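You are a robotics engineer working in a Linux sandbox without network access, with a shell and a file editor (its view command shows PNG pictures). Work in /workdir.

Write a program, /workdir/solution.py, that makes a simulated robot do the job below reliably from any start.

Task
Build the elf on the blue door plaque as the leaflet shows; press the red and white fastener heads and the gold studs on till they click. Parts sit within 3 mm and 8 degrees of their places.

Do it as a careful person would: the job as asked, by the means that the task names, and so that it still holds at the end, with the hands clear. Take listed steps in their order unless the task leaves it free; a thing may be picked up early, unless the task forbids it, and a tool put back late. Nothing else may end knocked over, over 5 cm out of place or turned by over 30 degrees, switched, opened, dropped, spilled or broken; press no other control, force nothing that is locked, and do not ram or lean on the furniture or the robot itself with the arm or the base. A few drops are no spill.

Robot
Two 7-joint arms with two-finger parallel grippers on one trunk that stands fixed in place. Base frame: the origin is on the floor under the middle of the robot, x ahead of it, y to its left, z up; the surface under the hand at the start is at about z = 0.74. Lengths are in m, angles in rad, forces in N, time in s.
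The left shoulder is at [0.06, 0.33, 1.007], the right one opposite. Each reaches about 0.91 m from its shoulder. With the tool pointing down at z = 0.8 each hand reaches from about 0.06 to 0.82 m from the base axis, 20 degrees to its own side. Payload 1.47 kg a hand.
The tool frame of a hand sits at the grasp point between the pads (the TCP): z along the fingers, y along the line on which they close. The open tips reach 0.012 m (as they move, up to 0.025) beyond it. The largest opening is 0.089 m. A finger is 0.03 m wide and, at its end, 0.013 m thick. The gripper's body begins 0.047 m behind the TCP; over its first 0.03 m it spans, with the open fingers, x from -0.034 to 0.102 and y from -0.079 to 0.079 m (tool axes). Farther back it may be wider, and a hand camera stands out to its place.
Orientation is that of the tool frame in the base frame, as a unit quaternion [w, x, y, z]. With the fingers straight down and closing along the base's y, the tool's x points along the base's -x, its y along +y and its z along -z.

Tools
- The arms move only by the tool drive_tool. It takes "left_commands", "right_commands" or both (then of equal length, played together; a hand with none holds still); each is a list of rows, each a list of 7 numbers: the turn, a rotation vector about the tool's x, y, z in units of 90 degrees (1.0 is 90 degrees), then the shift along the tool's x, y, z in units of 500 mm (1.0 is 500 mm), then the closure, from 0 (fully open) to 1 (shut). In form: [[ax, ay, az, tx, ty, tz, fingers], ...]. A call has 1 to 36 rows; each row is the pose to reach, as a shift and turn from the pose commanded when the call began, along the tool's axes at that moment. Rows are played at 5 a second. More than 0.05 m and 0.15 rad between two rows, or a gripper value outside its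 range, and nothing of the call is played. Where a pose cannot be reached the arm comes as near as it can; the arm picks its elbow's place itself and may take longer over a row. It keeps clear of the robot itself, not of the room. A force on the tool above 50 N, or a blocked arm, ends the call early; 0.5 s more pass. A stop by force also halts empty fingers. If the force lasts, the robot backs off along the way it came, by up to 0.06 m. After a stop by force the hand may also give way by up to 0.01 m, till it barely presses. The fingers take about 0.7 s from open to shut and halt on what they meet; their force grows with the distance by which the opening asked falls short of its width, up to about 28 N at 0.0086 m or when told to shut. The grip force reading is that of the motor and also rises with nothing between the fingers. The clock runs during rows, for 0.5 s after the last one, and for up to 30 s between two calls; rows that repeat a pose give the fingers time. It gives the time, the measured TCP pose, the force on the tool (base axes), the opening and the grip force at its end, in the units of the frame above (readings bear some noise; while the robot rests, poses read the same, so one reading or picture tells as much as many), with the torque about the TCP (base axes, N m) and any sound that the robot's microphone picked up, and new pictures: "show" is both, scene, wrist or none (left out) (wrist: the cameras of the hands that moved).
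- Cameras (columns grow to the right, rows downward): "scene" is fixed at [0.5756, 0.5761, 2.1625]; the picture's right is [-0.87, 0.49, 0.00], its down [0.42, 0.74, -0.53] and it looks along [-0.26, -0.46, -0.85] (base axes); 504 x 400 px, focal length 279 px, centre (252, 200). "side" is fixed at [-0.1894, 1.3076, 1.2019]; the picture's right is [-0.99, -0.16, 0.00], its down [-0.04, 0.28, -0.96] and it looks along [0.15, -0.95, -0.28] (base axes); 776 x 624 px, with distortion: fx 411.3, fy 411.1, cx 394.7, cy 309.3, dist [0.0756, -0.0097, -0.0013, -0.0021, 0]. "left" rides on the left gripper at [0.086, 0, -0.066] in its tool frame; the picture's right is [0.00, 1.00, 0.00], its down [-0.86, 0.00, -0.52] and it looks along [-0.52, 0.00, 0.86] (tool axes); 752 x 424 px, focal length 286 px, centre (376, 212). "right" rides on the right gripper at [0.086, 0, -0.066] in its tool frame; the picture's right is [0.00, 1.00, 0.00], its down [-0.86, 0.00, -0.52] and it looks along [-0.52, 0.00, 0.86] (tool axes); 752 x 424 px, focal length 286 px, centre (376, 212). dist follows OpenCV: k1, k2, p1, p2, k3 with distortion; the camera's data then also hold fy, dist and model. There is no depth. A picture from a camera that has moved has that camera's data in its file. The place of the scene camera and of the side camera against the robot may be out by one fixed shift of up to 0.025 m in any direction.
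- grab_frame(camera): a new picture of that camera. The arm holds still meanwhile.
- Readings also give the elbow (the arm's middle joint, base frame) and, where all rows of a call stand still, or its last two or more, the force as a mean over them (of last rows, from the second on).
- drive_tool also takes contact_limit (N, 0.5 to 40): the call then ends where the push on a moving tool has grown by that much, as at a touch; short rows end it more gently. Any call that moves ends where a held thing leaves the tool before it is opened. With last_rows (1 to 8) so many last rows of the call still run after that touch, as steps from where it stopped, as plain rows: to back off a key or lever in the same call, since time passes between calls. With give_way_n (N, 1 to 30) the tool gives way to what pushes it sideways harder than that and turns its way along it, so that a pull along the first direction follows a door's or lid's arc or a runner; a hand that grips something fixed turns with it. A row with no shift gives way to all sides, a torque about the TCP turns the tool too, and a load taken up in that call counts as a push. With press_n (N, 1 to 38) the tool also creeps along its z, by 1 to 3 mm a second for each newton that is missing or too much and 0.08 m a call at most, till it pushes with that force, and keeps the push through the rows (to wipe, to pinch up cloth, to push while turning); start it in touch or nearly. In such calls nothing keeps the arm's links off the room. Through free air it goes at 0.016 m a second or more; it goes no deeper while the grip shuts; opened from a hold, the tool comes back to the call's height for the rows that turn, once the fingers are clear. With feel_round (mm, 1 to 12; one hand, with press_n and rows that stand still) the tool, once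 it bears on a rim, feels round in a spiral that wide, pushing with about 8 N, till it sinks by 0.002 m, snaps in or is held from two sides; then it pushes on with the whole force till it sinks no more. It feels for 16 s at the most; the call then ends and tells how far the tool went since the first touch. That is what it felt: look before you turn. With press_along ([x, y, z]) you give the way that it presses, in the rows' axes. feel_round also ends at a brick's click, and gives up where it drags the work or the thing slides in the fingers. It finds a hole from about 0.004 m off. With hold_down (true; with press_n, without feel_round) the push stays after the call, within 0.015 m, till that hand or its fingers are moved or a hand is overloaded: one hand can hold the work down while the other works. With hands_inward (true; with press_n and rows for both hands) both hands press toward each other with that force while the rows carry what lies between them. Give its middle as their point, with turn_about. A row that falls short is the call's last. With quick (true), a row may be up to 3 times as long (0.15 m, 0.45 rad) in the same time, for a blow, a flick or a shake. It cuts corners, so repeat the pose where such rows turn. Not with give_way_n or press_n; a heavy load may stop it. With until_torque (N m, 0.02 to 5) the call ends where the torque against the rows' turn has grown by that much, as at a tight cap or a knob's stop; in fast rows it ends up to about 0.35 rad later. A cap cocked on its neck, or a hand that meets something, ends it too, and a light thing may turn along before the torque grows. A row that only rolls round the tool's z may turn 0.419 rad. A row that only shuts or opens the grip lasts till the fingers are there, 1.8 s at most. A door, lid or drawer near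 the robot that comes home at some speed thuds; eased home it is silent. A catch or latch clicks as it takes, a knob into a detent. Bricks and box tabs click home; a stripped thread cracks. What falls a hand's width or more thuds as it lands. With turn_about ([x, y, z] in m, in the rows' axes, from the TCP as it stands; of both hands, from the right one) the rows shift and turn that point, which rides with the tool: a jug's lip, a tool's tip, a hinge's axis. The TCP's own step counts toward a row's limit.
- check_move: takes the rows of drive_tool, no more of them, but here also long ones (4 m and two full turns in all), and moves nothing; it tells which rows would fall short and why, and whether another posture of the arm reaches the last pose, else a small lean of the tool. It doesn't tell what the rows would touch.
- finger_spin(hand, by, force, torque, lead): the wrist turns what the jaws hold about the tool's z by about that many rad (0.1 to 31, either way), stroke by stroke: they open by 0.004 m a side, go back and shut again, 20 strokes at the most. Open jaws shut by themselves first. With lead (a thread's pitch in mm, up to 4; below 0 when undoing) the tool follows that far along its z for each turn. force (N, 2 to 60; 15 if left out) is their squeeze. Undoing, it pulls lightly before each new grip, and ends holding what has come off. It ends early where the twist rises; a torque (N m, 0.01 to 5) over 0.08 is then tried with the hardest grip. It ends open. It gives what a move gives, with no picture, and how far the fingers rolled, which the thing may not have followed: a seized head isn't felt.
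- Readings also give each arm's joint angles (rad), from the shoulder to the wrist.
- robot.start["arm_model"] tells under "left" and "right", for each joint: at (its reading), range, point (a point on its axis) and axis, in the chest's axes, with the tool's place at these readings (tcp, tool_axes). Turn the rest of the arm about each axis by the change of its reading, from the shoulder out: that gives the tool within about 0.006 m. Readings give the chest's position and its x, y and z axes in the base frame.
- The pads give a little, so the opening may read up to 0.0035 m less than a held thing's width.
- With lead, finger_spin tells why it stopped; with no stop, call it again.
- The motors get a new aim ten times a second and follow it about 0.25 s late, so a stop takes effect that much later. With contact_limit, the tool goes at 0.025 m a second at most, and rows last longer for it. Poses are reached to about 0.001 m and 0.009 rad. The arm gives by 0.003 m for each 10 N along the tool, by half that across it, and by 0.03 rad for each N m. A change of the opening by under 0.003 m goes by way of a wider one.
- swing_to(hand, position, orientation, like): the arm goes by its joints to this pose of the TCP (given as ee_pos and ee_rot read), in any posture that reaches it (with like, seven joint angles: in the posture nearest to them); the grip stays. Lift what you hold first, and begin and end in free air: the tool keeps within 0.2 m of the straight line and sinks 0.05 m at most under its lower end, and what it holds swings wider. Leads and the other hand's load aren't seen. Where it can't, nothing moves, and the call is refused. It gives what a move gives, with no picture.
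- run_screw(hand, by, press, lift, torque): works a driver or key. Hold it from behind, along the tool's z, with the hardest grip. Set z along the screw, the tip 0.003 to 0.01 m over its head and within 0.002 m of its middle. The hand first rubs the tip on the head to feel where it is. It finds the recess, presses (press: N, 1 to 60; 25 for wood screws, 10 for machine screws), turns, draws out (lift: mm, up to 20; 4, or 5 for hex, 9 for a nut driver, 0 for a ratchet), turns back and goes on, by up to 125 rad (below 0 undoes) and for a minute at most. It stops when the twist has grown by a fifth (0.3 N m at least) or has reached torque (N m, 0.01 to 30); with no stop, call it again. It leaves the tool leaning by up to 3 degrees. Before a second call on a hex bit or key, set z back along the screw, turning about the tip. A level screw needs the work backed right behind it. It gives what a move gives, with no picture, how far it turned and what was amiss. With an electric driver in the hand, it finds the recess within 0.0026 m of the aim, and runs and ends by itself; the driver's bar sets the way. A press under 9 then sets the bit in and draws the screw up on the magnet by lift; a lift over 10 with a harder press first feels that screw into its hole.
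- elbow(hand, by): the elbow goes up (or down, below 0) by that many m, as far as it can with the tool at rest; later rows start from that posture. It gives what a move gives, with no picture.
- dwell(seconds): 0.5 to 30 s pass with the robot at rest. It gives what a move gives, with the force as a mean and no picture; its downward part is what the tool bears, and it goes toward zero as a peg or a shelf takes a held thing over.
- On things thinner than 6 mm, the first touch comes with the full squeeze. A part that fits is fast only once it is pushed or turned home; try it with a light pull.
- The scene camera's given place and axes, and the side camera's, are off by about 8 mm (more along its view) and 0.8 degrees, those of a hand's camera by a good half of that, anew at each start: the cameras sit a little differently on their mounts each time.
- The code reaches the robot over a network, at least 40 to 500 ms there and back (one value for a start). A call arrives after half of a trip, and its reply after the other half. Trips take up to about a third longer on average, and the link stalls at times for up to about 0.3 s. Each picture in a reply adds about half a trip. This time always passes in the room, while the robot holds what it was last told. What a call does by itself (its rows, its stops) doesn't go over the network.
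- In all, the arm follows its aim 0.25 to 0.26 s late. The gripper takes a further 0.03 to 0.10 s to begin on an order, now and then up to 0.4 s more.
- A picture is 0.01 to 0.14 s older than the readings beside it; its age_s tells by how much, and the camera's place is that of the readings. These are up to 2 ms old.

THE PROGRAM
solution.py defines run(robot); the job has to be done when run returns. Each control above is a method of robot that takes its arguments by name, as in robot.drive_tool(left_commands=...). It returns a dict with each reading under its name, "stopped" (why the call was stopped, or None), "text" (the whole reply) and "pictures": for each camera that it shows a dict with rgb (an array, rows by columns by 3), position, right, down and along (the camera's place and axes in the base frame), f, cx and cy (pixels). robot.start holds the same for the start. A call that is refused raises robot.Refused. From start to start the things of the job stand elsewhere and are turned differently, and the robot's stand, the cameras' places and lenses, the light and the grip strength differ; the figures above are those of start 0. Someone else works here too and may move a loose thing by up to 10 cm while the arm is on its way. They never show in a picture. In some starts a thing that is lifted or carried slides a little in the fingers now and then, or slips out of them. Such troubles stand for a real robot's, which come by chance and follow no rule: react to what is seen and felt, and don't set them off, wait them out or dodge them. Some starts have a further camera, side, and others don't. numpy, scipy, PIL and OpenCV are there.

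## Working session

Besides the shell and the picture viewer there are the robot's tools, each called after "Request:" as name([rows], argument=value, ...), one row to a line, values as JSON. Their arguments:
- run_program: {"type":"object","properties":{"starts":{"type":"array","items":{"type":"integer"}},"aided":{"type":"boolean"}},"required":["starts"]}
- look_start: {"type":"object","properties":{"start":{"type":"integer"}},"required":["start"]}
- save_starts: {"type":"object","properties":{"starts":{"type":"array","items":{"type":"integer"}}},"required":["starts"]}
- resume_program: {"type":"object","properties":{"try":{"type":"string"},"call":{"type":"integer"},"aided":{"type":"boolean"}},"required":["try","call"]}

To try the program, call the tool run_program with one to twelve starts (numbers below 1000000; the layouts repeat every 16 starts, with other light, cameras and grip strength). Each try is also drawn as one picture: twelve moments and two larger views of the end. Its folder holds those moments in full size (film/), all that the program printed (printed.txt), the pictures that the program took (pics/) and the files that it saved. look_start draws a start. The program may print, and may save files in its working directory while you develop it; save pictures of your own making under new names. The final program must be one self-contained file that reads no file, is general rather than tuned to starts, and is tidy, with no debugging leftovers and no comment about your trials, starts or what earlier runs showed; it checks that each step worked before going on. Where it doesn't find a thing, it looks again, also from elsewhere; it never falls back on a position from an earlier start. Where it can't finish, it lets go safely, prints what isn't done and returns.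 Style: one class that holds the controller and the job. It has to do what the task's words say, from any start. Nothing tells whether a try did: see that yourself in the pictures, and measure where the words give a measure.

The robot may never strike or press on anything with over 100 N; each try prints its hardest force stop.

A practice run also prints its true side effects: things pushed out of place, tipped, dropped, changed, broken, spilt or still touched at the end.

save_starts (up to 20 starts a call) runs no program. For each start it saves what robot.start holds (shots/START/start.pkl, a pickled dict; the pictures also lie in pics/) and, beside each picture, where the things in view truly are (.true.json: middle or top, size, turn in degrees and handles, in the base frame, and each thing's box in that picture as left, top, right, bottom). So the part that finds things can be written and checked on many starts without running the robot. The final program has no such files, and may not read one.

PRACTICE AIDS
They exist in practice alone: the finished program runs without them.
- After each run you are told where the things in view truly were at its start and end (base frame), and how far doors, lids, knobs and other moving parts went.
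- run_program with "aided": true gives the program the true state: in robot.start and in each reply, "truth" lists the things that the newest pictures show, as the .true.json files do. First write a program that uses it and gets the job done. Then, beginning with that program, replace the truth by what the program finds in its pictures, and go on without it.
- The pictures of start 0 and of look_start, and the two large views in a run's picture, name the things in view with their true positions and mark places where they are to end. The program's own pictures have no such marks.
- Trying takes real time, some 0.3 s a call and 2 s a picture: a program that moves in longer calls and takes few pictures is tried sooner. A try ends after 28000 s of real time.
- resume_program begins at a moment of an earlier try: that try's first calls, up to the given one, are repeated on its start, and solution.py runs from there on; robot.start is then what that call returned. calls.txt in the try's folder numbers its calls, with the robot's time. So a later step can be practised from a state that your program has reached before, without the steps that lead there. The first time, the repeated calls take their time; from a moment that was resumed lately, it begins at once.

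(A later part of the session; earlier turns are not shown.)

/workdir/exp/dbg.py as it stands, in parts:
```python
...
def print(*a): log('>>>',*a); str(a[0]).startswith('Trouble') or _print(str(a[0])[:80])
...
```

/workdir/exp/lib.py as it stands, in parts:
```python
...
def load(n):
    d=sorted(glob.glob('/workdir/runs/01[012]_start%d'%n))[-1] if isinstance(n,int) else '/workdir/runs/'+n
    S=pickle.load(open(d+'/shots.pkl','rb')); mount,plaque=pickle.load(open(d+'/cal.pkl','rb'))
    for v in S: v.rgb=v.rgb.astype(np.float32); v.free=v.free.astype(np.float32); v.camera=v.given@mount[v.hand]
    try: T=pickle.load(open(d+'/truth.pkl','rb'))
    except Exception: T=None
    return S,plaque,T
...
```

Request:
run_program(starts=[208,209,210,211,212,213,214,216], aided=false)

```text
start 208: the program ran to its end; ended at 1031 s after 491 calls; force stops 0; side effects: none; picture: runs/030_start208/film.png
truly, at the start (base frame, m): door plaque middle [0.552, 0.025, 0.756], turned -90.0 degrees; elf hand middle [0.39, -0.24, 0.749], turned -3.0 degrees; elf boot middle [0.688, -0.406, 0.749], turned 49.0 degrees; elf hand middle [0.528, 0.512, 0.748], turned -119.0 degrees; elf boot middle [0.553, 0.242, 0.753], turned -108.0 degrees; elf sleeve middle [0.416, -0.376, 0.749], turned 162.0 degrees; elf sleeve middle [0.768, 0.02, 0.743], turned -87.0 degrees; elf thigh middle [0.393, 0.332, 0.743], turned 69.0 degrees; elf thigh middle [0.429, 0.458, 0.752], turned -58.0 degrees; elf tunic middle [0.619, -0.233, 0.763], turned -177.0 degrees; elf head middle [0.739, 0.386, 0.757], turned 100.0 degrees; fastener head middle [0.443, -0.328, 0.751], turned 47.0 degrees; fastener head middle [0.36, -0.135, 0.745], turned -31.0 degrees; fastener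 head middle [0.55, -0.149, 0.751], turned -105.0 degrees; fastener head middle [0.424, -0.123, 0.745], turned 28.0 degrees; fastener head middle [0.454, -0.28, 0.751], turned 144.0 degrees
truly, at the end (base frame, m): door plaque middle [0.551, 0.025, 0.756], turned -90.0 degrees; elf hand middle [0.536, -0.058, 0.762], turned -90.0 degrees; elf boot middle [0.434, -0.02, 0.762], turned -90.0 degrees; elf hand middle [0.537, 0.108, 0.762], turned -90.0 degrees; elf boot middle [0.434, 0.071, 0.762], turned -90.0 degrees; elf sleeve middle [0.572, 0.074, 0.757], turned 109.0 degrees; elf sleeve middle [0.571, -0.024, 0.757], turned -110.0 degrees; elf thigh middle [0.485, 0.053, 0.757], turned -17.0 degrees; elf thigh middle [0.484, -0.002, 0.757], turned -164.0 degrees; elf tunic middle [0.54, 0.025, 0.767], turned -90.0 degrees; elf head middle [0.643, 0.033, 0.774], turned -89.0 degrees; fastener head middle [0.502, 0.048, 0.771], turned -85.0 degrees; fastener head middle [0.578, -0.006, 0.771], turned -40.0 degrees; fastener head middle [0.502, 0.003, 0.771], turned -70.0 degrees; fastener head middle [0.578, 0.056, 0.771], turned 45.0 degrees; fastener head middle [0.565, -0.043, 0.771], turned -54.0 degrees
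Trouble: the fingers have no proper hold of the gold stud.
The elf is built.

start 209: the program ran to its end; ended at 4463 s after 2395 calls; force stops 0; side effects: ep red on the floor; picture: runs/030_start209/film.png
truly, at the start (base frame, m): door plaque middle [0.602, 0.075, 0.756], turned -90.0 degrees; elf hand middle [0.61, -0.401, 0.743], turned -98.0 degrees; elf boot middle [0.72, -0.32, 0.757], turned 80.0 degrees; elf hand middle [0.561, 0.454, 0.758], turned -143.0 degrees; elf boot middle [0.612, 0.277, 0.749], turned -66.0 degrees; elf sleeve middle [0.474, -0.239, 0.749], turned -131.0 degrees; elf sleeve middle [0.456, 0.359, 0.749], turned 55.0 degrees; elf thigh middle [0.456, 0.259, 0.748], turned 47.0 degrees; elf thigh middle [0.476, 0.562, 0.743], turned 112.0 degrees; elf tunic middle [0.643, -0.146, 0.761], turned 174.0 degrees; elf head middle [0.724, 0.434, 0.762], turned 127.0 degrees; fastener head middle [0.534, -0.34, 0.751], turned -139.0 degrees; fastener head middle [0.75, -0.073, 0.745], turned 177.0 degrees; fastener head middle [0.811, -0.222, 0.745], turned 136.0 degrees; fastener head middle [0.548, -0.22, 0.751], turned -133.0 degrees; fastener head middle [0.409, -0.137, 0.745], turned 61.0 degrees
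truly, at the end (base frame, m): door plaque middle [0.602, 0.075, 0.756], turned -90.0 degrees; elf hand middle [0.587, -0.008, 0.762], turned -90.0 degrees; elf boot middle [0.484, 0.03, 0.762], turned -90.0 degrees; elf hand middle [0.587, 0.158, 0.762], turned -89.0 degrees; elf boot middle [0.485, 0.12, 0.762], turned -90.0 degrees; elf sleeve middle [0.622, 0.026, 0.757], turned -110.0 degrees; elf sleeve middle [0.622, 0.125, 0.757], turned 110.0 degrees; elf thigh middle [0.535, 0.103, 0.757], turned 164.0 degrees; elf thigh middle [0.535, 0.047, 0.757], turned -164.0 degrees; elf tunic middle [0.59, 0.075, 0.767], turned -90.0 degrees; elf head middle [0.724, 0.434, 0.762], turned 127.0 degrees; large stud middle [0.463, 0.037, 0.771], turned 39.0 degrees; cow catcher middle [0.486, -0.66, 0.753], turned -84.0 degrees; cab roof middle [0.595, -0.625, 0.75], turned -94.0 degrees; parts board middle [0.61, 0.398, 0.747], turned -83.0 degrees; engine cab middle [0.595, -0.735, 0.775], turned -85.0 degrees
Trouble: the boot slipped out of the fingers.
Trouble: the hand slipped out of the fingers.
Trouble: the hand (mirrored) slipped out of the fingers.
Trouble: the red fastener head slipped out of the fingers.
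Trouble: no red fastener head is to be seen.
Trouble: no red fastener head is to be seen.
Trouble: no red fastener head is to be seen.
Trouble: no red fastener head is to be seen.
Trouble: no red fastener head is to be seen.
Trouble: no red fastener head is to be seen.
Trouble: no red fastener head is to be seen.
Trouble: no red fastener head is to be seen.
Trouble: no red fastener head is to be seen.
Trouble: no red fastener head is to be seen.
Trouble: no red fastener head is to be seen.
Trouble: no red fastener head is to be seen.
Trouble: no red fastener head is to be seen.
Trouble: no red fastener head is to be seen.
Trouble: no red fastener head is to be seen.
Trouble: no red fastener head is to be seen.
Trouble: no red fastener head is to be seen.
Trouble: no red fastener head is to be seen.
Trouble: no red fastener head is to be seen.
Trouble: no red fastener head is to be seen.
Trouble: no red fastener head is to be seen.
Trouble: no red fastener head is to be seen.
Trouble: no red fastener head is to be seen.
Trouble: no red fastener head is to be seen.
Trouble: no red fastener head is to be seen.
Trouble: no red fastener head is to be seen.
Trouble: no red fastener head is to be seen.
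Trouble: no red fastener head is to be seen.
Trouble: no red fastener head is to be seen.
Trouble: no red fastener head is to be seen.
Trouble: no red fastener head is to be seen.
Trouble: no red fastener head is to be seen.
Trouble: no red fastener head is to be seen.
Trouble: no red fastener head is to be seen.
Trouble: no red fastener head is to be seen.
Trouble: no red fastener head is to be seen.
Not done: red fastener head at the left shoulder, head.

start 210: the program ran to its end; ended at 1378 s after 549 calls; force stops 0; side effects: none; picture: runs/030_start210/film.png
truly, at the start (base frame, m): door plaque middle [0.656, 0.02, 0.756], turned -91.0 degrees; elf hand middle [0.655, -0.436, 0.747], turned 110.0 degrees; elf boot middle [0.793, -0.226, 0.749], turned 120.0 degrees; elf hand middle [0.59, 0.388, 0.758], turned -146.0 degrees; elf boot middle [0.541, 0.205, 0.754], turned 77.0 degrees; elf sleeve middle [0.477, -0.354, 0.747], turned -17.0 degrees; elf sleeve middle [0.852, 0.319, 0.743], turned -107.0 degrees; elf thigh middle [0.56, 0.494, 0.743], turned 162.0 degrees; elf thigh middle [0.45, 0.412, 0.744], turned 34.0 degrees; elf tunic middle [0.647, -0.186, 0.763], turned 6.0 degrees; elf head middle [0.709, 0.395, 0.764], turned -78.0 degrees; fastener head middle [0.91, -0.317, 0.745], turned -163.0 degrees; fastener head middle [0.785, -0.22, 0.751], turned -162.0 degrees; fastener head middle [0.49, -0.398, 0.751], turned 9.0 degrees; fastener head middle [0.532, -0.438, 0.745], turned 54.0 degrees; fastener head middle [0.5, -0.145, 0.751], turned -61.0 degrees
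truly, at the end (base frame, m): door plaque middle [0.656, 0.02, 0.756], turned -91.0 degrees; elf hand middle [0.639, -0.063, 0.762], turned -90.0 degrees; elf boot middle [0.538, -0.024, 0.762], turned -91.0 degrees; elf hand middle [0.642, 0.103, 0.762], turned -92.0 degrees; elf boot middle [0.539, 0.067, 0.762], turned -90.0 degrees; elf sleeve middle [0.675, -0.03, 0.757], turned -111.0 degrees; elf sleeve middle [0.676, 0.069, 0.757], turned -71.0 degrees; elf thigh middle [0.589, -0.006, 0.757], turned 15.0 degrees; elf thigh middle [0.589, 0.049, 0.757], turned -17.0 degrees; elf tunic middle [0.644, 0.02, 0.767], turned -91.0 degrees; elf head middle [0.748, 0.026, 0.774], turned -91.0 degrees; fastener head middle [0.683, 0.05, 0.771], turned -106.0 degrees; fastener head middle [0.607, 0.043, 0.771], turned -8.0 degrees; fastener head middle [0.682, -0.012, 0.771], turned -26.0 degrees; fastener head middle [0.606, -0.002, 0.771], turned -59.0 degrees; fastener head middle [0.67, 0.087, 0.771], turned 84.0 degrees
Trouble: the fingers have no proper hold of the thigh.
The elf is built.

start 211: the program ran to its end; ended at 1324 s after 599 calls; force stops 0; side effects: none; picture: runs/030_start211/film.png
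truly, at the start (base frame, m): door plaque middle [0.609, -0.074, 0.756], turned -89.0 degrees; elf hand middle [0.421, -0.419, 0.746], turned 134.0 degrees; elf boot middle [0.726, -0.517, 0.749], turned 10.0 degrees; elf hand middle [0.693, 0.326, 0.754], turned -140.0 degrees; elf boot middle [0.537, 0.139, 0.753], turned 93.0 degrees; elf sleeve middle [0.581, -0.362, 0.749], turned 119.0 degrees; elf sleeve middle [0.78, 0.195, 0.754], turned 82.0 degrees; elf thigh middle [0.484, 0.256, 0.747], turned -25.0 degrees; elf thigh middle [0.611, 0.427, 0.743], turned -116.0 degrees; elf tunic middle [0.747, -0.342, 0.758], turned 29.0 degrees; elf head middle [0.828, 0.306, 0.757], turned -7.0 degrees; fastener head middle [0.409, -0.341, 0.745], turned 135.0 degrees; fastener head middle [0.462, -0.316, 0.751], turned 40.0 degrees; fastener head middle [0.586, -0.225, 0.748], turned 154.0 degrees; fastener head middle [0.631, -0.56, 0.745], turned 158.0 degrees; fastener head middle [0.825, -0.411, 0.745], turned -166.0 degrees
truly, at the end (base frame, m): door plaque middle [0.608, -0.074, 0.756], turned -89.0 degrees; elf hand middle [0.594, -0.157, 0.762], turned -90.0 degrees; elf boot middle [0.492, -0.121, 0.762], turned -89.0 degrees; elf hand middle [0.592, 0.008, 0.762], turned -89.0 degrees; elf boot middle [0.49, -0.031, 0.762], turned -89.0 degrees; elf sleeve middle [0.628, -0.024, 0.757], turned -69.0 degrees; elf sleeve middle [0.629, -0.123, 0.757], turned 72.0 degrees; elf thigh middle [0.542, -0.103, 0.757], turned -163.0 degrees; elf thigh middle [0.541, -0.047, 0.757], turned 164.0 degrees; elf tunic middle [0.598, -0.075, 0.767], turned -89.0 degrees; elf head middle [0.7, -0.065, 0.774], turned -89.0 degrees; fastener head middle [0.559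, -0.053, 0.771], turned 160.0 degrees; fastener head middle [0.559, -0.098, 0.771], turned 122.0 degrees; fastener head middle [0.635, -0.105, 0.771], turned -94.0 degrees; fastener head middle [0.524, -0.043, 0.771], turned -89.0 degrees; fastener head middle [0.623, -0.142, 0.771], turned 42.0 degrees
Trouble: the fingers have no proper hold of the sleeve.
Trouble: the gold stud slipped out of the fingers.
Trouble: the gold stud at the right ankle doesn't go on.
Trouble: the head slipped out of the fingers.
Trouble: the head slipped out of the fingers.
The elf is built.

start 212: the program ran to its end; ended at 1112 s after 501 calls; force stops 0; side effects: none; picture: runs/030_start212/film.png
truly, at the start (base frame, m): door plaque middle [0.654, 0.035, 0.756], turned -88.0 degrees; elf hand middle [0.525, -0.341, 0.749], turned 68.0 degrees; elf boot middle [0.768, -0.437, 0.747], turned -30.0 degrees; elf hand middle [0.605, 0.52, 0.746], turned 178.0 degrees; elf boot middle [0.654, 0.28, 0.758], turned -68.0 degrees; elf sleeve middle [0.637, -0.396, 0.754], turned -28.0 degrees; elf sleeve middle [0.761, 0.259, 0.754], turned -62.0 degrees; elf thigh middle [0.53, 0.3, 0.758], turned 102.0 degrees; elf thigh middle [0.499, 0.395, 0.751], turned 172.0 degrees; elf tunic middle [0.725, -0.227, 0.763], turned -103.0 degrees; elf head middle [0.811, 0.373, 0.758], turned 91.0 degrees; fastener head middle [0.587, -0.467, 0.745], turned -124.0 degrees; fastener head middle [0.655, -0.256, 0.751], turned 112.0 degrees; fastener head middle [0.587, -0.264, 0.751], turned -84.0 degrees; fastener head middle [0.646, -0.463, 0.745], turned 65.0 degrees; fastener head middle [0.851, -0.143, 0.745], turned -141.0 degrees
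truly, at the end (base frame, m): door plaque middle [0.654, 0.035, 0.756], turned -88.0 degrees; elf hand middle [0.641, -0.048, 0.762], turned -88.0 degrees; elf boot middle [0.538, -0.015, 0.762], turned -88.0 degrees; elf hand middle [0.636, 0.117, 0.762], turned -88.0 degrees; elf boot middle [0.534, 0.076, 0.762], turned -88.0 degrees; elf sleeve middle [0.676, -0.014, 0.757], turned 73.0 degrees; elf sleeve middle [0.672, 0.085, 0.757], turned -68.0 degrees; elf thigh middle [0.588, 0.005, 0.757], turned -161.0 degrees; elf thigh middle [0.587, 0.06, 0.757], turned 166.0 degrees; elf tunic middle [0.642, 0.035, 0.767], turned -88.0 degrees; elf head middle [0.746, 0.046, 0.774], turned -88.0 degrees; fastener head middle [0.604, 0.056, 0.771], turned 23.0 degrees; fastener head middle [0.682, 0.005, 0.771], turned 64.0 degrees; fastener head middle [0.679, 0.067, 0.771], turned 81.0 degrees; fastener head middle [0.605, 0.011, 0.771], turned 36.0 degrees; fastener head middle [0.569, 0.064, 0.771], turned -20.0 degrees
Trouble: the white fastener head isn't where it was.
The elf is built.

start 213: the program ran to its end; ended at 4009 s after 2326 calls; force stops 0; side effects: none; picture: runs/030_start213/film.png
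truly, at the start (base frame, m): door plaque middle [0.602, 0.075, 0.756], turned -90.0 degrees; elf hand middle [0.437, -0.166, 0.748], turned -12.0 degrees; elf boot middle [0.735, -0.314, 0.756], turned -137.0 degrees; elf hand middle [0.589, 0.448, 0.758], turned 111.0 degrees; elf boot middle [0.623, 0.348, 0.758], turned -68.0 degrees; elf sleeve middle [0.556, -0.254, 0.749], turned 69.0 degrees; elf sleeve middle [0.732, 0.355, 0.756], turned -180.0 degrees; elf thigh middle [0.519, 0.356, 0.757], turned -172.0 degrees; elf thigh middle [0.484, 0.441, 0.749], turned 28.0 degrees; elf tunic middle [0.583, -0.132, 0.762], turned 175.0 degrees; elf head middle [0.788, 0.507, 0.757], turned 139.0 degrees; fastener head middle [0.645, -0.311, 0.751], turned 0.0 degrees; fastener head middle [0.408, -0.078, 0.745], turned 67.0 degrees; fastener head middle [0.414, -0.011, 0.745], turned 17.0 degrees; fastener head middle [0.751, -0.407, 0.745], turned 91.0 degrees; fastener head middle [0.539, -0.337, 0.751], turned 126.0 degrees
truly, at the end (base frame, m): door plaque middle [0.602, 0.075, 0.756], turned -90.0 degrees; elf hand middle [0.587, -0.008, 0.762], turned -90.0 degrees; elf boot middle [0.484, 0.03, 0.762], turned -91.0 degrees; elf hand middle [0.586, 0.158, 0.762], turned -90.0 degrees; elf boot middle [0.485, 0.12, 0.762], turned -90.0 degrees; elf sleeve middle [0.622, 0.025, 0.757], turned 71.0 degrees; elf sleeve middle [0.622, 0.124, 0.757], turned 110.0 degrees; elf thigh middle [0.535, 0.048, 0.757], turned -164.0 degrees; elf thigh middle [0.536, 0.102, 0.757], turned -16.0 degrees; elf tunic middle [0.59, 0.075, 0.767], turned -90.0 degrees; elf head middle [0.788, 0.507, 0.757], turned 139.0 degrees; large stud middle [0.463, 0.037, 0.771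], turned -32.0 degrees; cow catcher middle [0.486, -0.66, 0.753], turned -84.0 degrees; cab roof middle [0.595, -0.625, 0.75], turned -94.0 degrees; parts board middle [0.627, 0.418, 0.747], turned -88.0 degrees; engine cab middle [0.595, -0.735, 0.775], turned -85.0 degrees
Trouble: the hand (mirrored) slipped out of the fingers.
Trouble: the gold stud slipped out of the fingers.
Trouble: the red fastener head slipped out of the fingers.
Trouble: no gold stud is to be seen.
Trouble: no gold stud is to be seen.
Trouble: no gold stud is to be seen.
Trouble: no gold stud is to be seen.
Trouble: no gold stud is to be seen.
Trouble: no gold stud is to be seen.
Trouble: no gold stud is to be seen.
Trouble: no gold stud is to be seen.
Trouble: no gold stud is to be seen.
Trouble: no gold stud is to be seen.
Trouble: no gold stud is to be seen.
Trouble: no gold stud is to be seen.
Trouble: no gold stud is to be seen.
Trouble: no gold stud is to be seen.
Trouble: no gold stud is to be seen.
Trouble: no gold stud is to be seen.
Trouble: no gold stud is to be seen.
Trouble: no gold stud is to be seen.
Trouble: no gold stud is to be seen.
Trouble: no gold stud is to be seen.
Trouble: no gold stud is to be seen.
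Trouble: no gold stud is to be seen.
Trouble: no gold stud is to be seen.
Trouble: no gold stud is to be seen.
Trouble: no gold stud is to be seen.
Trouble: no gold stud is to be seen.
Trouble: no gold stud is to be seen.
Trouble: no gold stud is to be seen.
Trouble: no gold stud is to be seen.
Trouble: no gold stud is to be seen.
Trouble: no gold stud is to be seen.
Trouble: no gold stud is to be seen.
Trouble: no gold stud is to be seen.
Trouble: no gold stud is to be seen.
Trouble: no gold stud is to be seen.
Not done: gold stud at the left ankle, head.

start 214: the program ran to its end; ended at 1283 s after 563 calls; force stops 0; side effects: none; picture: runs/030_start214/film.png
truly, at the start (base frame, m): door plaque middle [0.59, 0.04, 0.756], turned 88.0 degrees; elf hand middle [0.519, -0.263, 0.749], turned -108.0 degrees; elf boot middle [0.719, -0.387, 0.756], turned 159.0 degrees; elf hand middle [0.606, 0.485, 0.747], turned -35.0 degrees; elf boot middle [0.645, 0.253, 0.758], turned -53.0 degrees; elf sleeve middle [0.5, -0.17, 0.749], turned -3.0 degrees; elf sleeve middle [0.613, 0.377, 0.758], turned 126.0 degrees; elf thigh middle [0.554, 0.378, 0.754], turned 88.0 degrees; elf thigh middle [0.418, 0.333, 0.743], turned 89.0 degrees; elf tunic middle [0.758, -0.242, 0.757], turned 71.0 degrees; elf head middle [0.843, 0.4, 0.756], turned 170.0 degrees; fastener head middle [0.747, -0.301, 0.751], turned -81.0 degrees; fastener head middle [0.611, -0.456, 0.745], turned -127.0 degrees; fastener head middle [0.462, -0.287, 0.751], turned -22.0 degrees; fastener head middle [0.65, -0.359, 0.751], turned 20.0 degrees; fastener head middle [0.422, -0.46, 0.745], turned 164.0 degrees
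truly, at the end (base frame, m): door plaque middle [0.59, 0.04, 0.756], turned 88.0 degrees; elf hand middle [0.608, 0.122, 0.762], turned 89.0 degrees; elf boot middle [0.709, 0.082, 0.762], turned 88.0 degrees; elf hand middle [0.603, -0.043, 0.762], turned 88.0 degrees; elf boot middle [0.706, -0.009, 0.762], turned 88.0 degrees; elf sleeve middle [0.569, -0.009, 0.757], turned -72.0 degrees; elf sleeve middle [0.572, 0.089, 0.757], turned -111.0 degrees; elf thigh middle [0.658, 0.065, 0.757], turned 15.0 degrees; elf thigh middle [0.656, 0.01, 0.757], turned 162.0 degrees; elf tunic middle [0.602, 0.039, 0.767], turned 89.0 degrees; elf head middle [0.498, 0.034, 0.774], turned 89.0 degrees; fastener head middle [0.563, 0.01, 0.771], turned -81.0 degrees; fastener head middle [0.64, 0.061, 0.771], turned 101.0 degrees; fastener head middle [0.564, 0.071, 0.771], turned 92.0 degrees; fastener head middle [0.575, -0.027, 0.771], turned -151.0 degrees; fastener head middle [0.675, 0.07, 0.771], turned 58.0 degrees
Trouble: a cap went down its peg with no click.
Trouble: the red fastener head slipped out of the fingers.
The elf is built.

start 216: the program ran to its end; ended at 1352 s after 592 calls; force stops 0; side effects: none; picture: runs/030_start216/film.png
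truly, at the start (base frame, m): door plaque middle [0.676, 0.073, 0.756], turned 90.0 degrees; elf hand middle [0.582, -0.279, 0.749], turned 6.0 degrees; elf boot middle [0.79, -0.338, 0.754], turned 15.0 degrees; elf hand middle [0.652, 0.464, 0.758], turned -152.0 degrees; elf boot middle [0.729, 0.316, 0.749], turned -3.0 degrees; elf sleeve middle [0.562, -0.173, 0.749], turned 176.0 degrees; elf sleeve middle [0.649, 0.303, 0.756], turned -109.0 degrees; elf thigh middle [0.828, 0.33, 0.753], turned 108.0 degrees; elf thigh middle [0.518, 0.5, 0.747], turned -48.0 degrees; elf tunic middle [0.703, -0.143, 0.762], turned -161.0 degrees; elf head middle [0.81, 0.514, 0.76], turned 94.0 degrees; fastener head middle [0.795, -0.253, 0.751], turned 45.0 degrees; fastener head middle [0.721, -0.255, 0.751], turned 135.0 degrees; fastener head middle [0.869, -0.066, 0.745], turned -114.0 degrees; fastener head middle [0.505, -0.341, 0.751], turned -62.0 degrees; fastener head middle [0.635, -0.41, 0.745], turned 20.0 degrees
truly, at the end (base frame, m): door plaque middle [0.676, 0.073, 0.756], turned 90.0 degrees; elf hand middle [0.69, 0.155, 0.762], turned 91.0 degrees; elf boot middle [0.794, 0.119, 0.762], turned 90.0 degrees; elf hand middle [0.691, -0.01, 0.762], turned 89.0 degrees; elf boot middle [0.793, 0.028, 0.762], turned 90.0 degrees; elf sleeve middle [0.656, 0.024, 0.757], turned 110.0 degrees; elf sleeve middle [0.656, 0.122, 0.757], turned -109.0 degrees; elf thigh middle [0.743, 0.046, 0.757], turned -16.0 degrees; elf thigh middle [0.743, 0.101, 0.757], turned -164.0 degrees; elf tunic middle [0.688, 0.073, 0.767], turned 90.0 degrees; elf head middle [0.584, 0.064, 0.774], turned 90.0 degrees; fastener head middle [0.65, 0.042, 0.771], turned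 119.0 degrees; fastener head middle [0.649, 0.104, 0.771], turned -24.0 degrees; fastener head middle [0.725, 0.096, 0.771], turned 19.0 degrees; fastener head middle [0.663, 0.005, 0.771], turned -96.0 degrees; fastener head middle [0.662, 0.14, 0.771], turned 174.0 degrees
Trouble: the left hand doesn't go on.
The right hand doesn't sit as it should.
The left hand doesn't sit as it should.
The elf is built.
```

```bash
cd /workdir; ls runs/030_start209 runs/030_start213; head -c 900 runs/030_start209/calls.txt; grep -n -i "left the tool" runs/030_start*/calls.txt | cut -c1-250; ls runs/030_start213/pics | wc -l
```

```text
runs/030_start209:
calls.txt
film
film.png
pics
printed.txt
solution.py

runs/030_start213:
calls.txt
film
film.png
pics
printed.txt
solution.py
1 1.1 s drive_tool
2 2.3 s swing_to
3 3.4 s drive_tool
4 5.0 s swing_to
5 11.1 s drive_tool
6 13.8 s drive_tool
7 18.7 s drive_tool
8 21.7 s drive_tool
9 21.9 s grab_frame
10 27.0 s drive_tool
11 27.2 s grab_frame
12 30.9 s drive_tool
13 31.1 s grab_frame
14 34.8 s drive_tool
15 35.0 s grab_frame
16 40.1 s drive_tool
17 41.4 s drive_tool
18 41.6 s grab_frame
19 51.4 s drive_tool
20 51.6 s grab_frame
21 54.2 s drive_tool
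22 54.4 s grab_frame
23 59.5 s drive_tool
24 60.5 s drive_tool
25 60.7 s grab_frame
26 65.8 s drive_tool
27 66.9 s drive_tool
28 67.2 s grab_frame
29 70.9 s drive_tool
30 75.1 s drive_tool
31 75.3 s grab_frame
32 80.5 s drive_tool
33 80.7 s grab_frame
34 84.5 s drive_tool
35 84.7 s grab_frame
36 88.4 s drive_tool
37 88.6 s grab_frame
38 91.3 s drive_tool
39 91.6 s grab_frame
40 101.2 s drive_tool
41 101.4 s grab_frame
42 106.3 s drive_tool
43 106.5 s grab_frame
44 109.4 s1932
```

View /workdir/runs/030_start213/film.png

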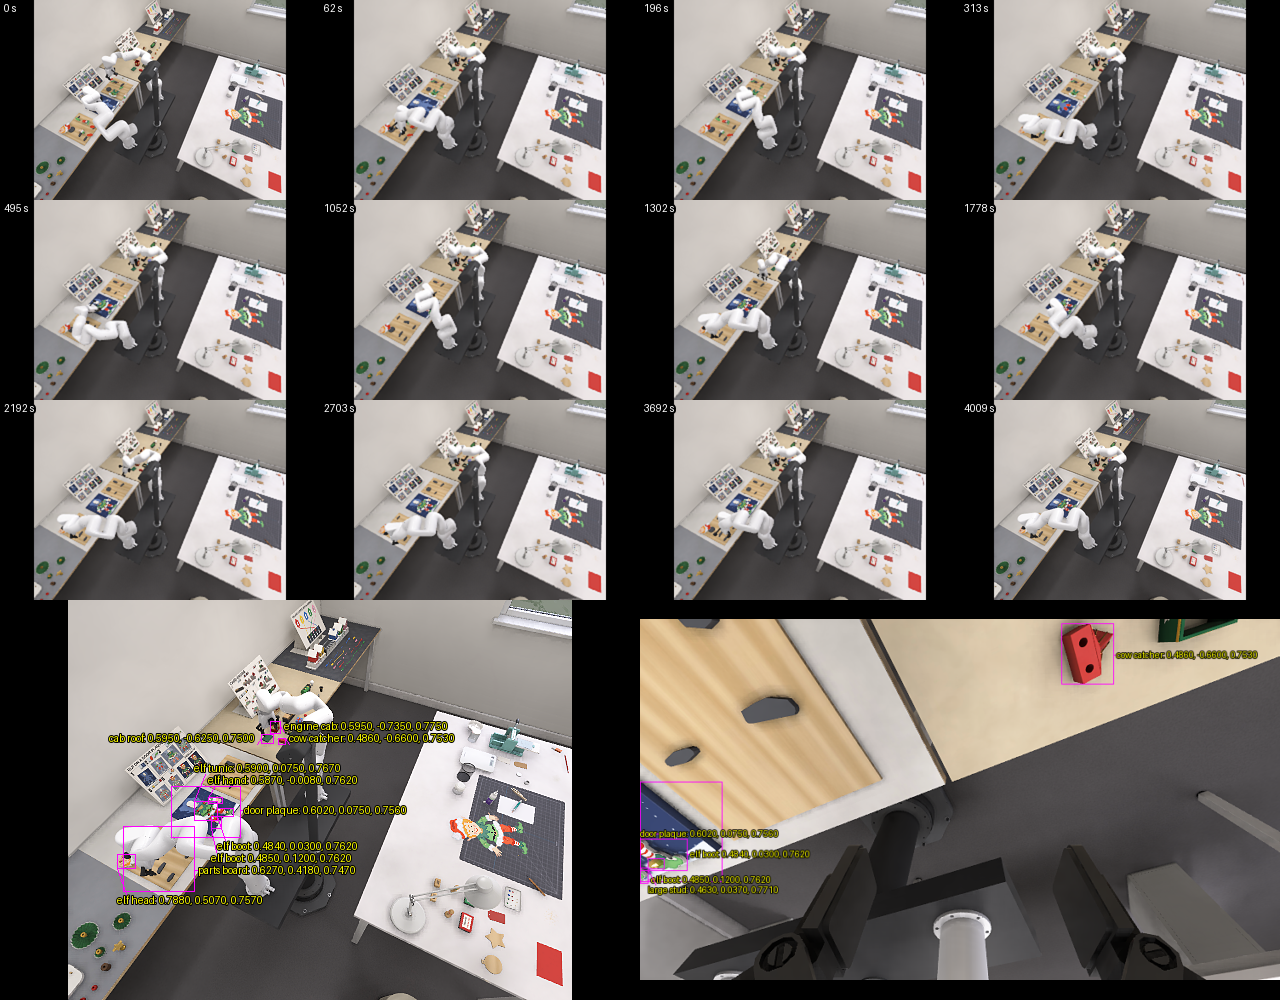

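```bash
cd /workdir; cat > exp/v1.py <<'E'
import glob,json,sys,cv2,numpy as np
d=sys.argv[1]; F=sorted(glob.glob(d+'/pics/*.png'),key=lambda f:int(f.split('/')[-1].split('_')[0])); F=[f for f in F if '/000_' not in f]
idx=eval(sys.argv[2]); s=float(sys.argv[3]); cols=int(sys.argv[4]); ims=[]
for i in idx:
    im=cv2.resize(cv2.imread(F[i]),None,fx=s,fy=s,interpolation=cv2.INTER_AREA); j=json.load(open(F[i][:-4]+'.json'))
    cv2.putText(im,'%d %s %s'%(i%len(F),F[i].split('_')[-1][0],np.round(np.array(j['position'])*100).astype(int)),(2,12),0,.45,(0,255,255)); ims.append(im)
while len(ims)%cols: ims.append(ims[0]*0)
cv2.imwrite('v/m.png',np.vstack([np.hstack(ims[k:k+cols]) for k in range(0,len(ims),cols)])); print(len(F),F[idx[0]])
E
./py exp/v1.py runs/030_start213 "list(range(-22,0,2))+[-21]" 0.66 3
```

```text
962 runs/030_start213/pics/2355_right.png
```

View /workdir/v/m.png

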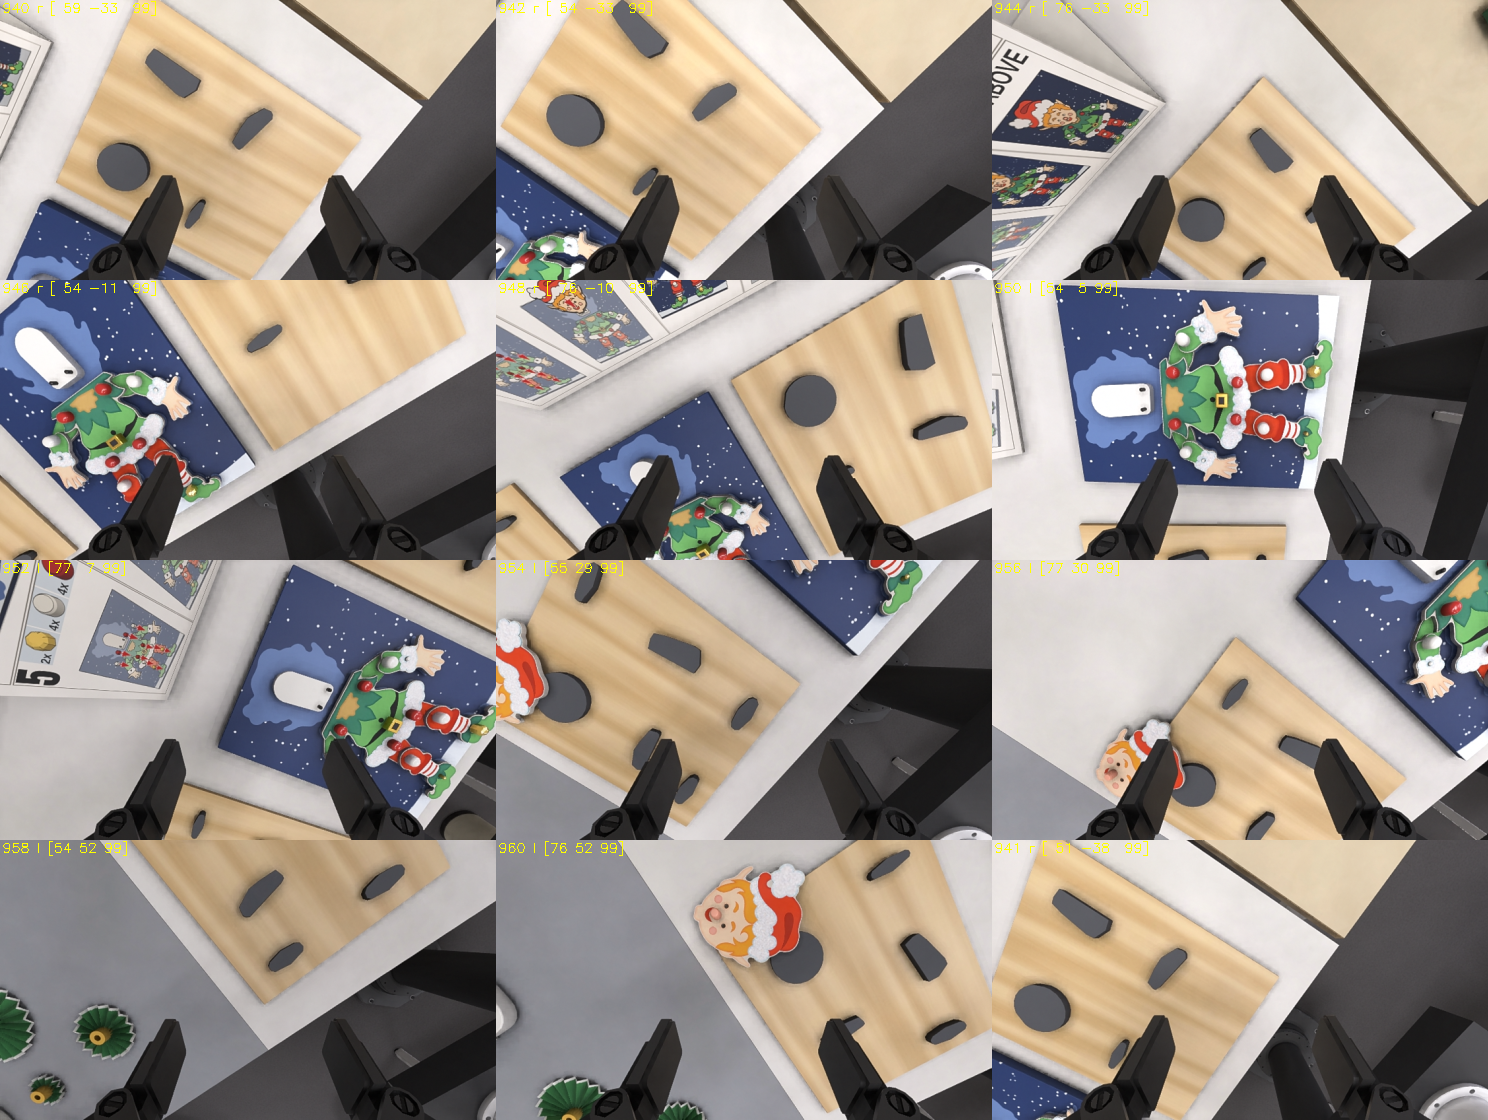

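```bash
cd /workdir; cat > exp/v2.py <<'E'
import glob,json,sys,numpy as np
d=sys.argv[1]; F=sorted(glob.glob(d+'/pics/*.png'),key=lambda f:int(f.split('/')[-1].split('_')[0])); F=[f for f in F if '/000_' not in f]
C=[l.split() for l in open(d+'/calls.txt')]; G=[c for c in C if c[-1]=='grab_frame']
for i in range(int(sys.argv[2]),int(sys.argv[3])):
    j=json.load(open(F[i][:-4]+'.json')); print(i,'c'+G[i][0],G[i][1].split('.')[0],F[i].split('_')[-1][0],*np.round(np.array(j['position'])*100).astype(int),end=' | ')
print(); print(j.keys())
E
./py exp/v2.py runs/030_start213 66 150; ./py exp/v2.py runs/030_start209 80 185
```

```text
66 c277 589 r 80 -36 91 | 67 c279 591 r 79 -46 90 | 68 c281 596 r 80 -34 90 | 69 c289 609 r 62 13 90 | 70 c295 636 r 70 -37 90 | 71 c297 638 r 69 -47 90 | 72 c299 644 r 71 -36 89 | 73 c307 657 r 46 12 88 | 74 c315 689 l 45 -5 91 | 75 c317 691 l 37 0 91 | 76 c319 698 l 50 -2 89 | 77 c327 712 l 63 19 88 | 78 c335 739 r 36 -8 91 | 79 c337 741 r 44 -4 91 | 80 c340 751 r 42 -16 90 | 81 c349 768 r 50 16 90 | 82 c356 794 r 61 -42 91 | 83 c358 796 r 51 -43 91 | 84 c361 800 r 56 -45 93 | 85 c370 817 r 53 -2 99 | 86 c372 819 r 58 -11 99 | 87 c374 831 r 47 -32 91 | 88 c376 832 r 37 -34 91 | 89 c379 868 r 35 -22 87 | 90 c395 897 r 53 6 91 | 91 c397 899 r 58 -2 91 | 92 c400 936 l 55 -9 90 | 93 c414 962 l 72 2 92 | 94 c416 964 l 68 -7 92 | 95 c420 1004 r 66 -3 94 | 96 c434 1028 r 53 6 92 | 97 c436 1030 r 59 -2 91 | 98 c439 1043 l 57 4 90 | 99 c448 1059 l 57 -7 88 | 100 c456 1081 r 70 -26 90 | 101 c458 1083 r 70 -36 90 | 102 c460 1086 r 72 -30 90 | 103 c470 1107 l 62 6 99 | 104 c472 1109 l 57 -3 99 | 105 c475 1124 r 50 -18 91 | 106 c477 1126 r 59 -18 91 | 107 c480 1135 r 59 -27 90 | 108 c489 1151 r 52 13 88 | 109 c495 1165 r 70 -20 90 | 110 c497 1167 r 72 -30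 90 | 111 c499 1198 r 59 -17 88 | 112 c512 1221 r 67 7 92 | 113 c514 1223 r 72 -2 92 | 114 c516 1229 r 61 7 90 | 115 c524 1242 r 61 12 88 | 116 c530 1255 r 80 2 91 | 117 c532 1256 r 83 -7 91 | 118 c534 1264 r 80 -3 93 | 119 c543 1279 r 61 14 93 | 120 c549 1291 r 49 -31 91 | 121 c551 1293 r 59 -33 91 | 122 c554 1304 r 51 -41 91 | 123 c563 1322 r 46 17 90 | 124 c569 1333 r 51 -28 99 | 125 c571 1335 r 59 -34 99 | 126 c573 1338 r 47 -29 99 | 127 c575 1340 r 54 -36 99 | 128 c577 1344 r 69 -29 99 | 129 c579 1345 r 76 -36 100 | 130 c581 1350 r 45 -10 99 | 131 c583 1352 r 54 -12 99 | 132 c585 1355 r 68 -9 100 | 133 c587 1357 r 77 -13 99 | 134 c590 1365 l 51 13 99 | 135 c592 1367 l 53 3 99 | 136 c594 1371 l 71 13 99 | 137 c596 1373 l 76 4 99 | 138 c598 1378 l 48 34 99 | 139 c600 1380 l 54 26 99 | 140 c602 1383 l 70 34 99 | 141 c604 1385 l 77 26 99 | 142 c606 1390 l 45 53 99 | 143 c608 1392 l 55 51 99 | 144 c610 1395 l 68 54 99 | 145 c612 1397 l 77 49 99 | 146 c615 1403 r 60 -28 98 | 147 c617 1405 r 60 -39 98 | 148 c619 1409 r 59 -33 99 | 149 c621 1411 r 51 -38 99 | 
dict_keys(['position', 'right', 'down', 'along', 'f', 'cx', 'cy', 'age_s'])
80 c306 667 r 62 6 93 | 81 c312 694 r 83 -17 91 | 82 c314 697 r 84 -27 91 | 83 c316 702 r 86 -19 92 | 84 c324 716 r 51 14 91 | 85 c333 750 l 45 -17 91 | 86 c335 752 l 36 -14 91 | 87 c339 766 r 41 -22 91 | 88 c354 804 r 46 10 90 | 89 c361 829 r 67 -29 91 | 90 c363 831 r 58 -32 91 | 91 c365 836 r 70 -32 90 | 92 c373 851 r 46 12 89 | 93 c380 872 r 66 -38 91 | 94 c382 875 r 57 -41 91 | 95 c384 878 r 61 -40 93 | 96 c393 896 r 45 13 92 | 97 c400 917 r 74 -19 90 | 98 c402 919 r 75 -30 90 | 99 c404 929 r 69 -34 90 | 100 c412 943 r 70 1 88 | 101 c418 959 r 60 -22 91 | 102 c420 961 r 51 -26 91 | 103 c422 966 r 54 -31 90 | 104 c433 989 l 63 7 99 | 105 c435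 992 l 57 -2 99 | 106 c438 1004 r 58 -35 91 | 107 c440 1006 r 48 -36 91 | 108 c442 1011 r 47 -40 90 | 109 c451 1029 r 61 11 88 | 110 c456 1036 r 62 12 88 | 111 c462 1052 r 59 -30 91 | 112 c464 1054 r 50 -33 91 | 113 c466 1060 r 62 -32 89 | 114 c475 1076 r 46 17 88 | 115 c481 1089 r 77 -12 91 | 116 c483 1092 r 79 -22 90 | 117 c485 1097 r 77 -23 93 | 118 c494 1114 r 61 20 91 | 119 c501 1128 r 79 -15 99 | 120 c503 1130 r 73 -23 99 | 121 c505 1134 r 76 -10 99 | 122 c507 1136 r 71 -19 99 | 123 c509 1140 r 76 -33 100 | 124 c511 1142 r 69 -40 99 | 125 c513 1147 r 54 -11 99 | 126 c515 1149 r 49 -19 99 | 127 c518 1157 l 77 7 99 | 128 c520 1160 l 68 3 99 | 129 c523 1168 r 54 -33 100 | 130 c525 1170 r 47 -40 99 | 131 c528 1179 l 54 5 99 | 132 c530 1181 l 44 5 99 | 133 c532 1186 l 77 29 99 | 134 c534 1188 l 69 23 99 | 135 c536 1192 l 55 29 99 | 136 c538 1194 l 47 23 99 | 137 c540 1199 l 76 52 100 | 138 c542 1201 l 71 44 99 | 139 c544 1205 l 55 52 99 | 140 c546 1207 l 48 44 99 | 141 c549 1215 r 76 -12 99 | 142 c551 1217 r 78 -22 99 | 143 c553 1221 r 76 -12 99 | 144 c555 1223 r 79 -22 99 | 145 c557 1226 r 73 -8 99 | 146 c559 1229 r 76 -17 99 | 147 c561 1232 r 75 -30 99 | 148 c563 1234 r 75 -40 99 | 149 c565 1239 r 52 -6 99 | 150 c567 1241 r 57 -16 99 | 151 c570 1249 l 77 11 99 | 152 c572 1252 l 73 1 99 | 153 c575 1260 r 54 -30 99 | 154 c577 1262 r 54 -40 99 | 155 c580 1269 l 57 8 98 | 156 c582 1272 l 52 0 99 | 157 c584 1277 l 75 33 99 | 158 c586 1279 l 75 23 99 | 159 c588 1283 l 55 33 99 | 160 c590 1285 l 54 23 99 | 161 c592 1290 l 73 55 99 | 162 c594 1292 l 76 45 99 | 163 c596 1297 l 54 56 99 | 164 c598 1299 l 57 47 98 | 165 c601 1306 r 76 -12 99 | 166 c603 1308 r 78 -22 99 | 167 c605 1313 r 71 -13 99 | 168 c607 1315 r 79 -18 99 | 169 c609 1318 r 68 -9 100 | 170 c611 1321 r 76 -14 99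 | 171 c613 1324 r 69 -29 99 | 172 c615 1327 r 76 -36 100 | 173 c617 1331 r 44 -10 99 | 174 c619 1334 r 54 -12 99 | 175 c622 1343 l 72 13 99 | 176 c624 1346 l 76 4 99 | 177 c627 1355 r 48 -29 99 | 178 c629 1357 r 54 -36 99 | 179 c632 1365 l 50 13 99 | 180 c634 1367 l 53 3 99 | 181 c636 1372 l 70 34 99 | 182 c638 1374 l 77 26 99 | 183 c640 1379 l 48 34 99 | 184 c642 1381 l 55 26 99 | 
dict_keys(['position', 'right', 'down', 'along', 'f', 'cx', 'cy', 'age_s'])
```

```bash
cd /workdir; ./py exp/v1.py runs/030_start213 "[82,83,84,85,86,87,88,89,90]" 0.66 3; cp v/m.png v/m1.png; ./py exp/v1.py runs/030_start209 "[101,102,103,104,105,106]" 0.66 3; sed -n '361,372p' runs/030_start213/calls.txt | tr '\n' ';'; echo;  sed -n '422,434p' runs/030_start209/calls.txt | tr '\n' ';'
```

```text
962 runs/030_start213/pics/400_right.png
981 runs/030_start209/pics/464_right.png
361 800.4 s grab_frame;362 802.9 s drive_tool;363 804.7 s drive_tool;364 806.0 s drive_tool;365 807.2 s drive_tool;366 808.4 s drive_tool;367 809.6 s drive_tool;368 815.2 s drive_tool;369 817.0 s drive_tool;370 817.1 s grab_frame;371 818.9 s drive_tool;372 819.0 s grab_frame;
422 966.2 s grab_frame;423 968.9 s drive_tool;424 970.9 s drive_tool;425 972.2 s drive_tool;426 973.5 s drive_tool;427 974.8 s drive_tool;428 976.1 s drive_tool;429 981.0 s drive_tool;430 981.9 s drive_tool;431 986.3 s drive_tool;432 989.7 s drive_tool;433 989.9 s grab_frame;434 991.9 s drive_tool;
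```

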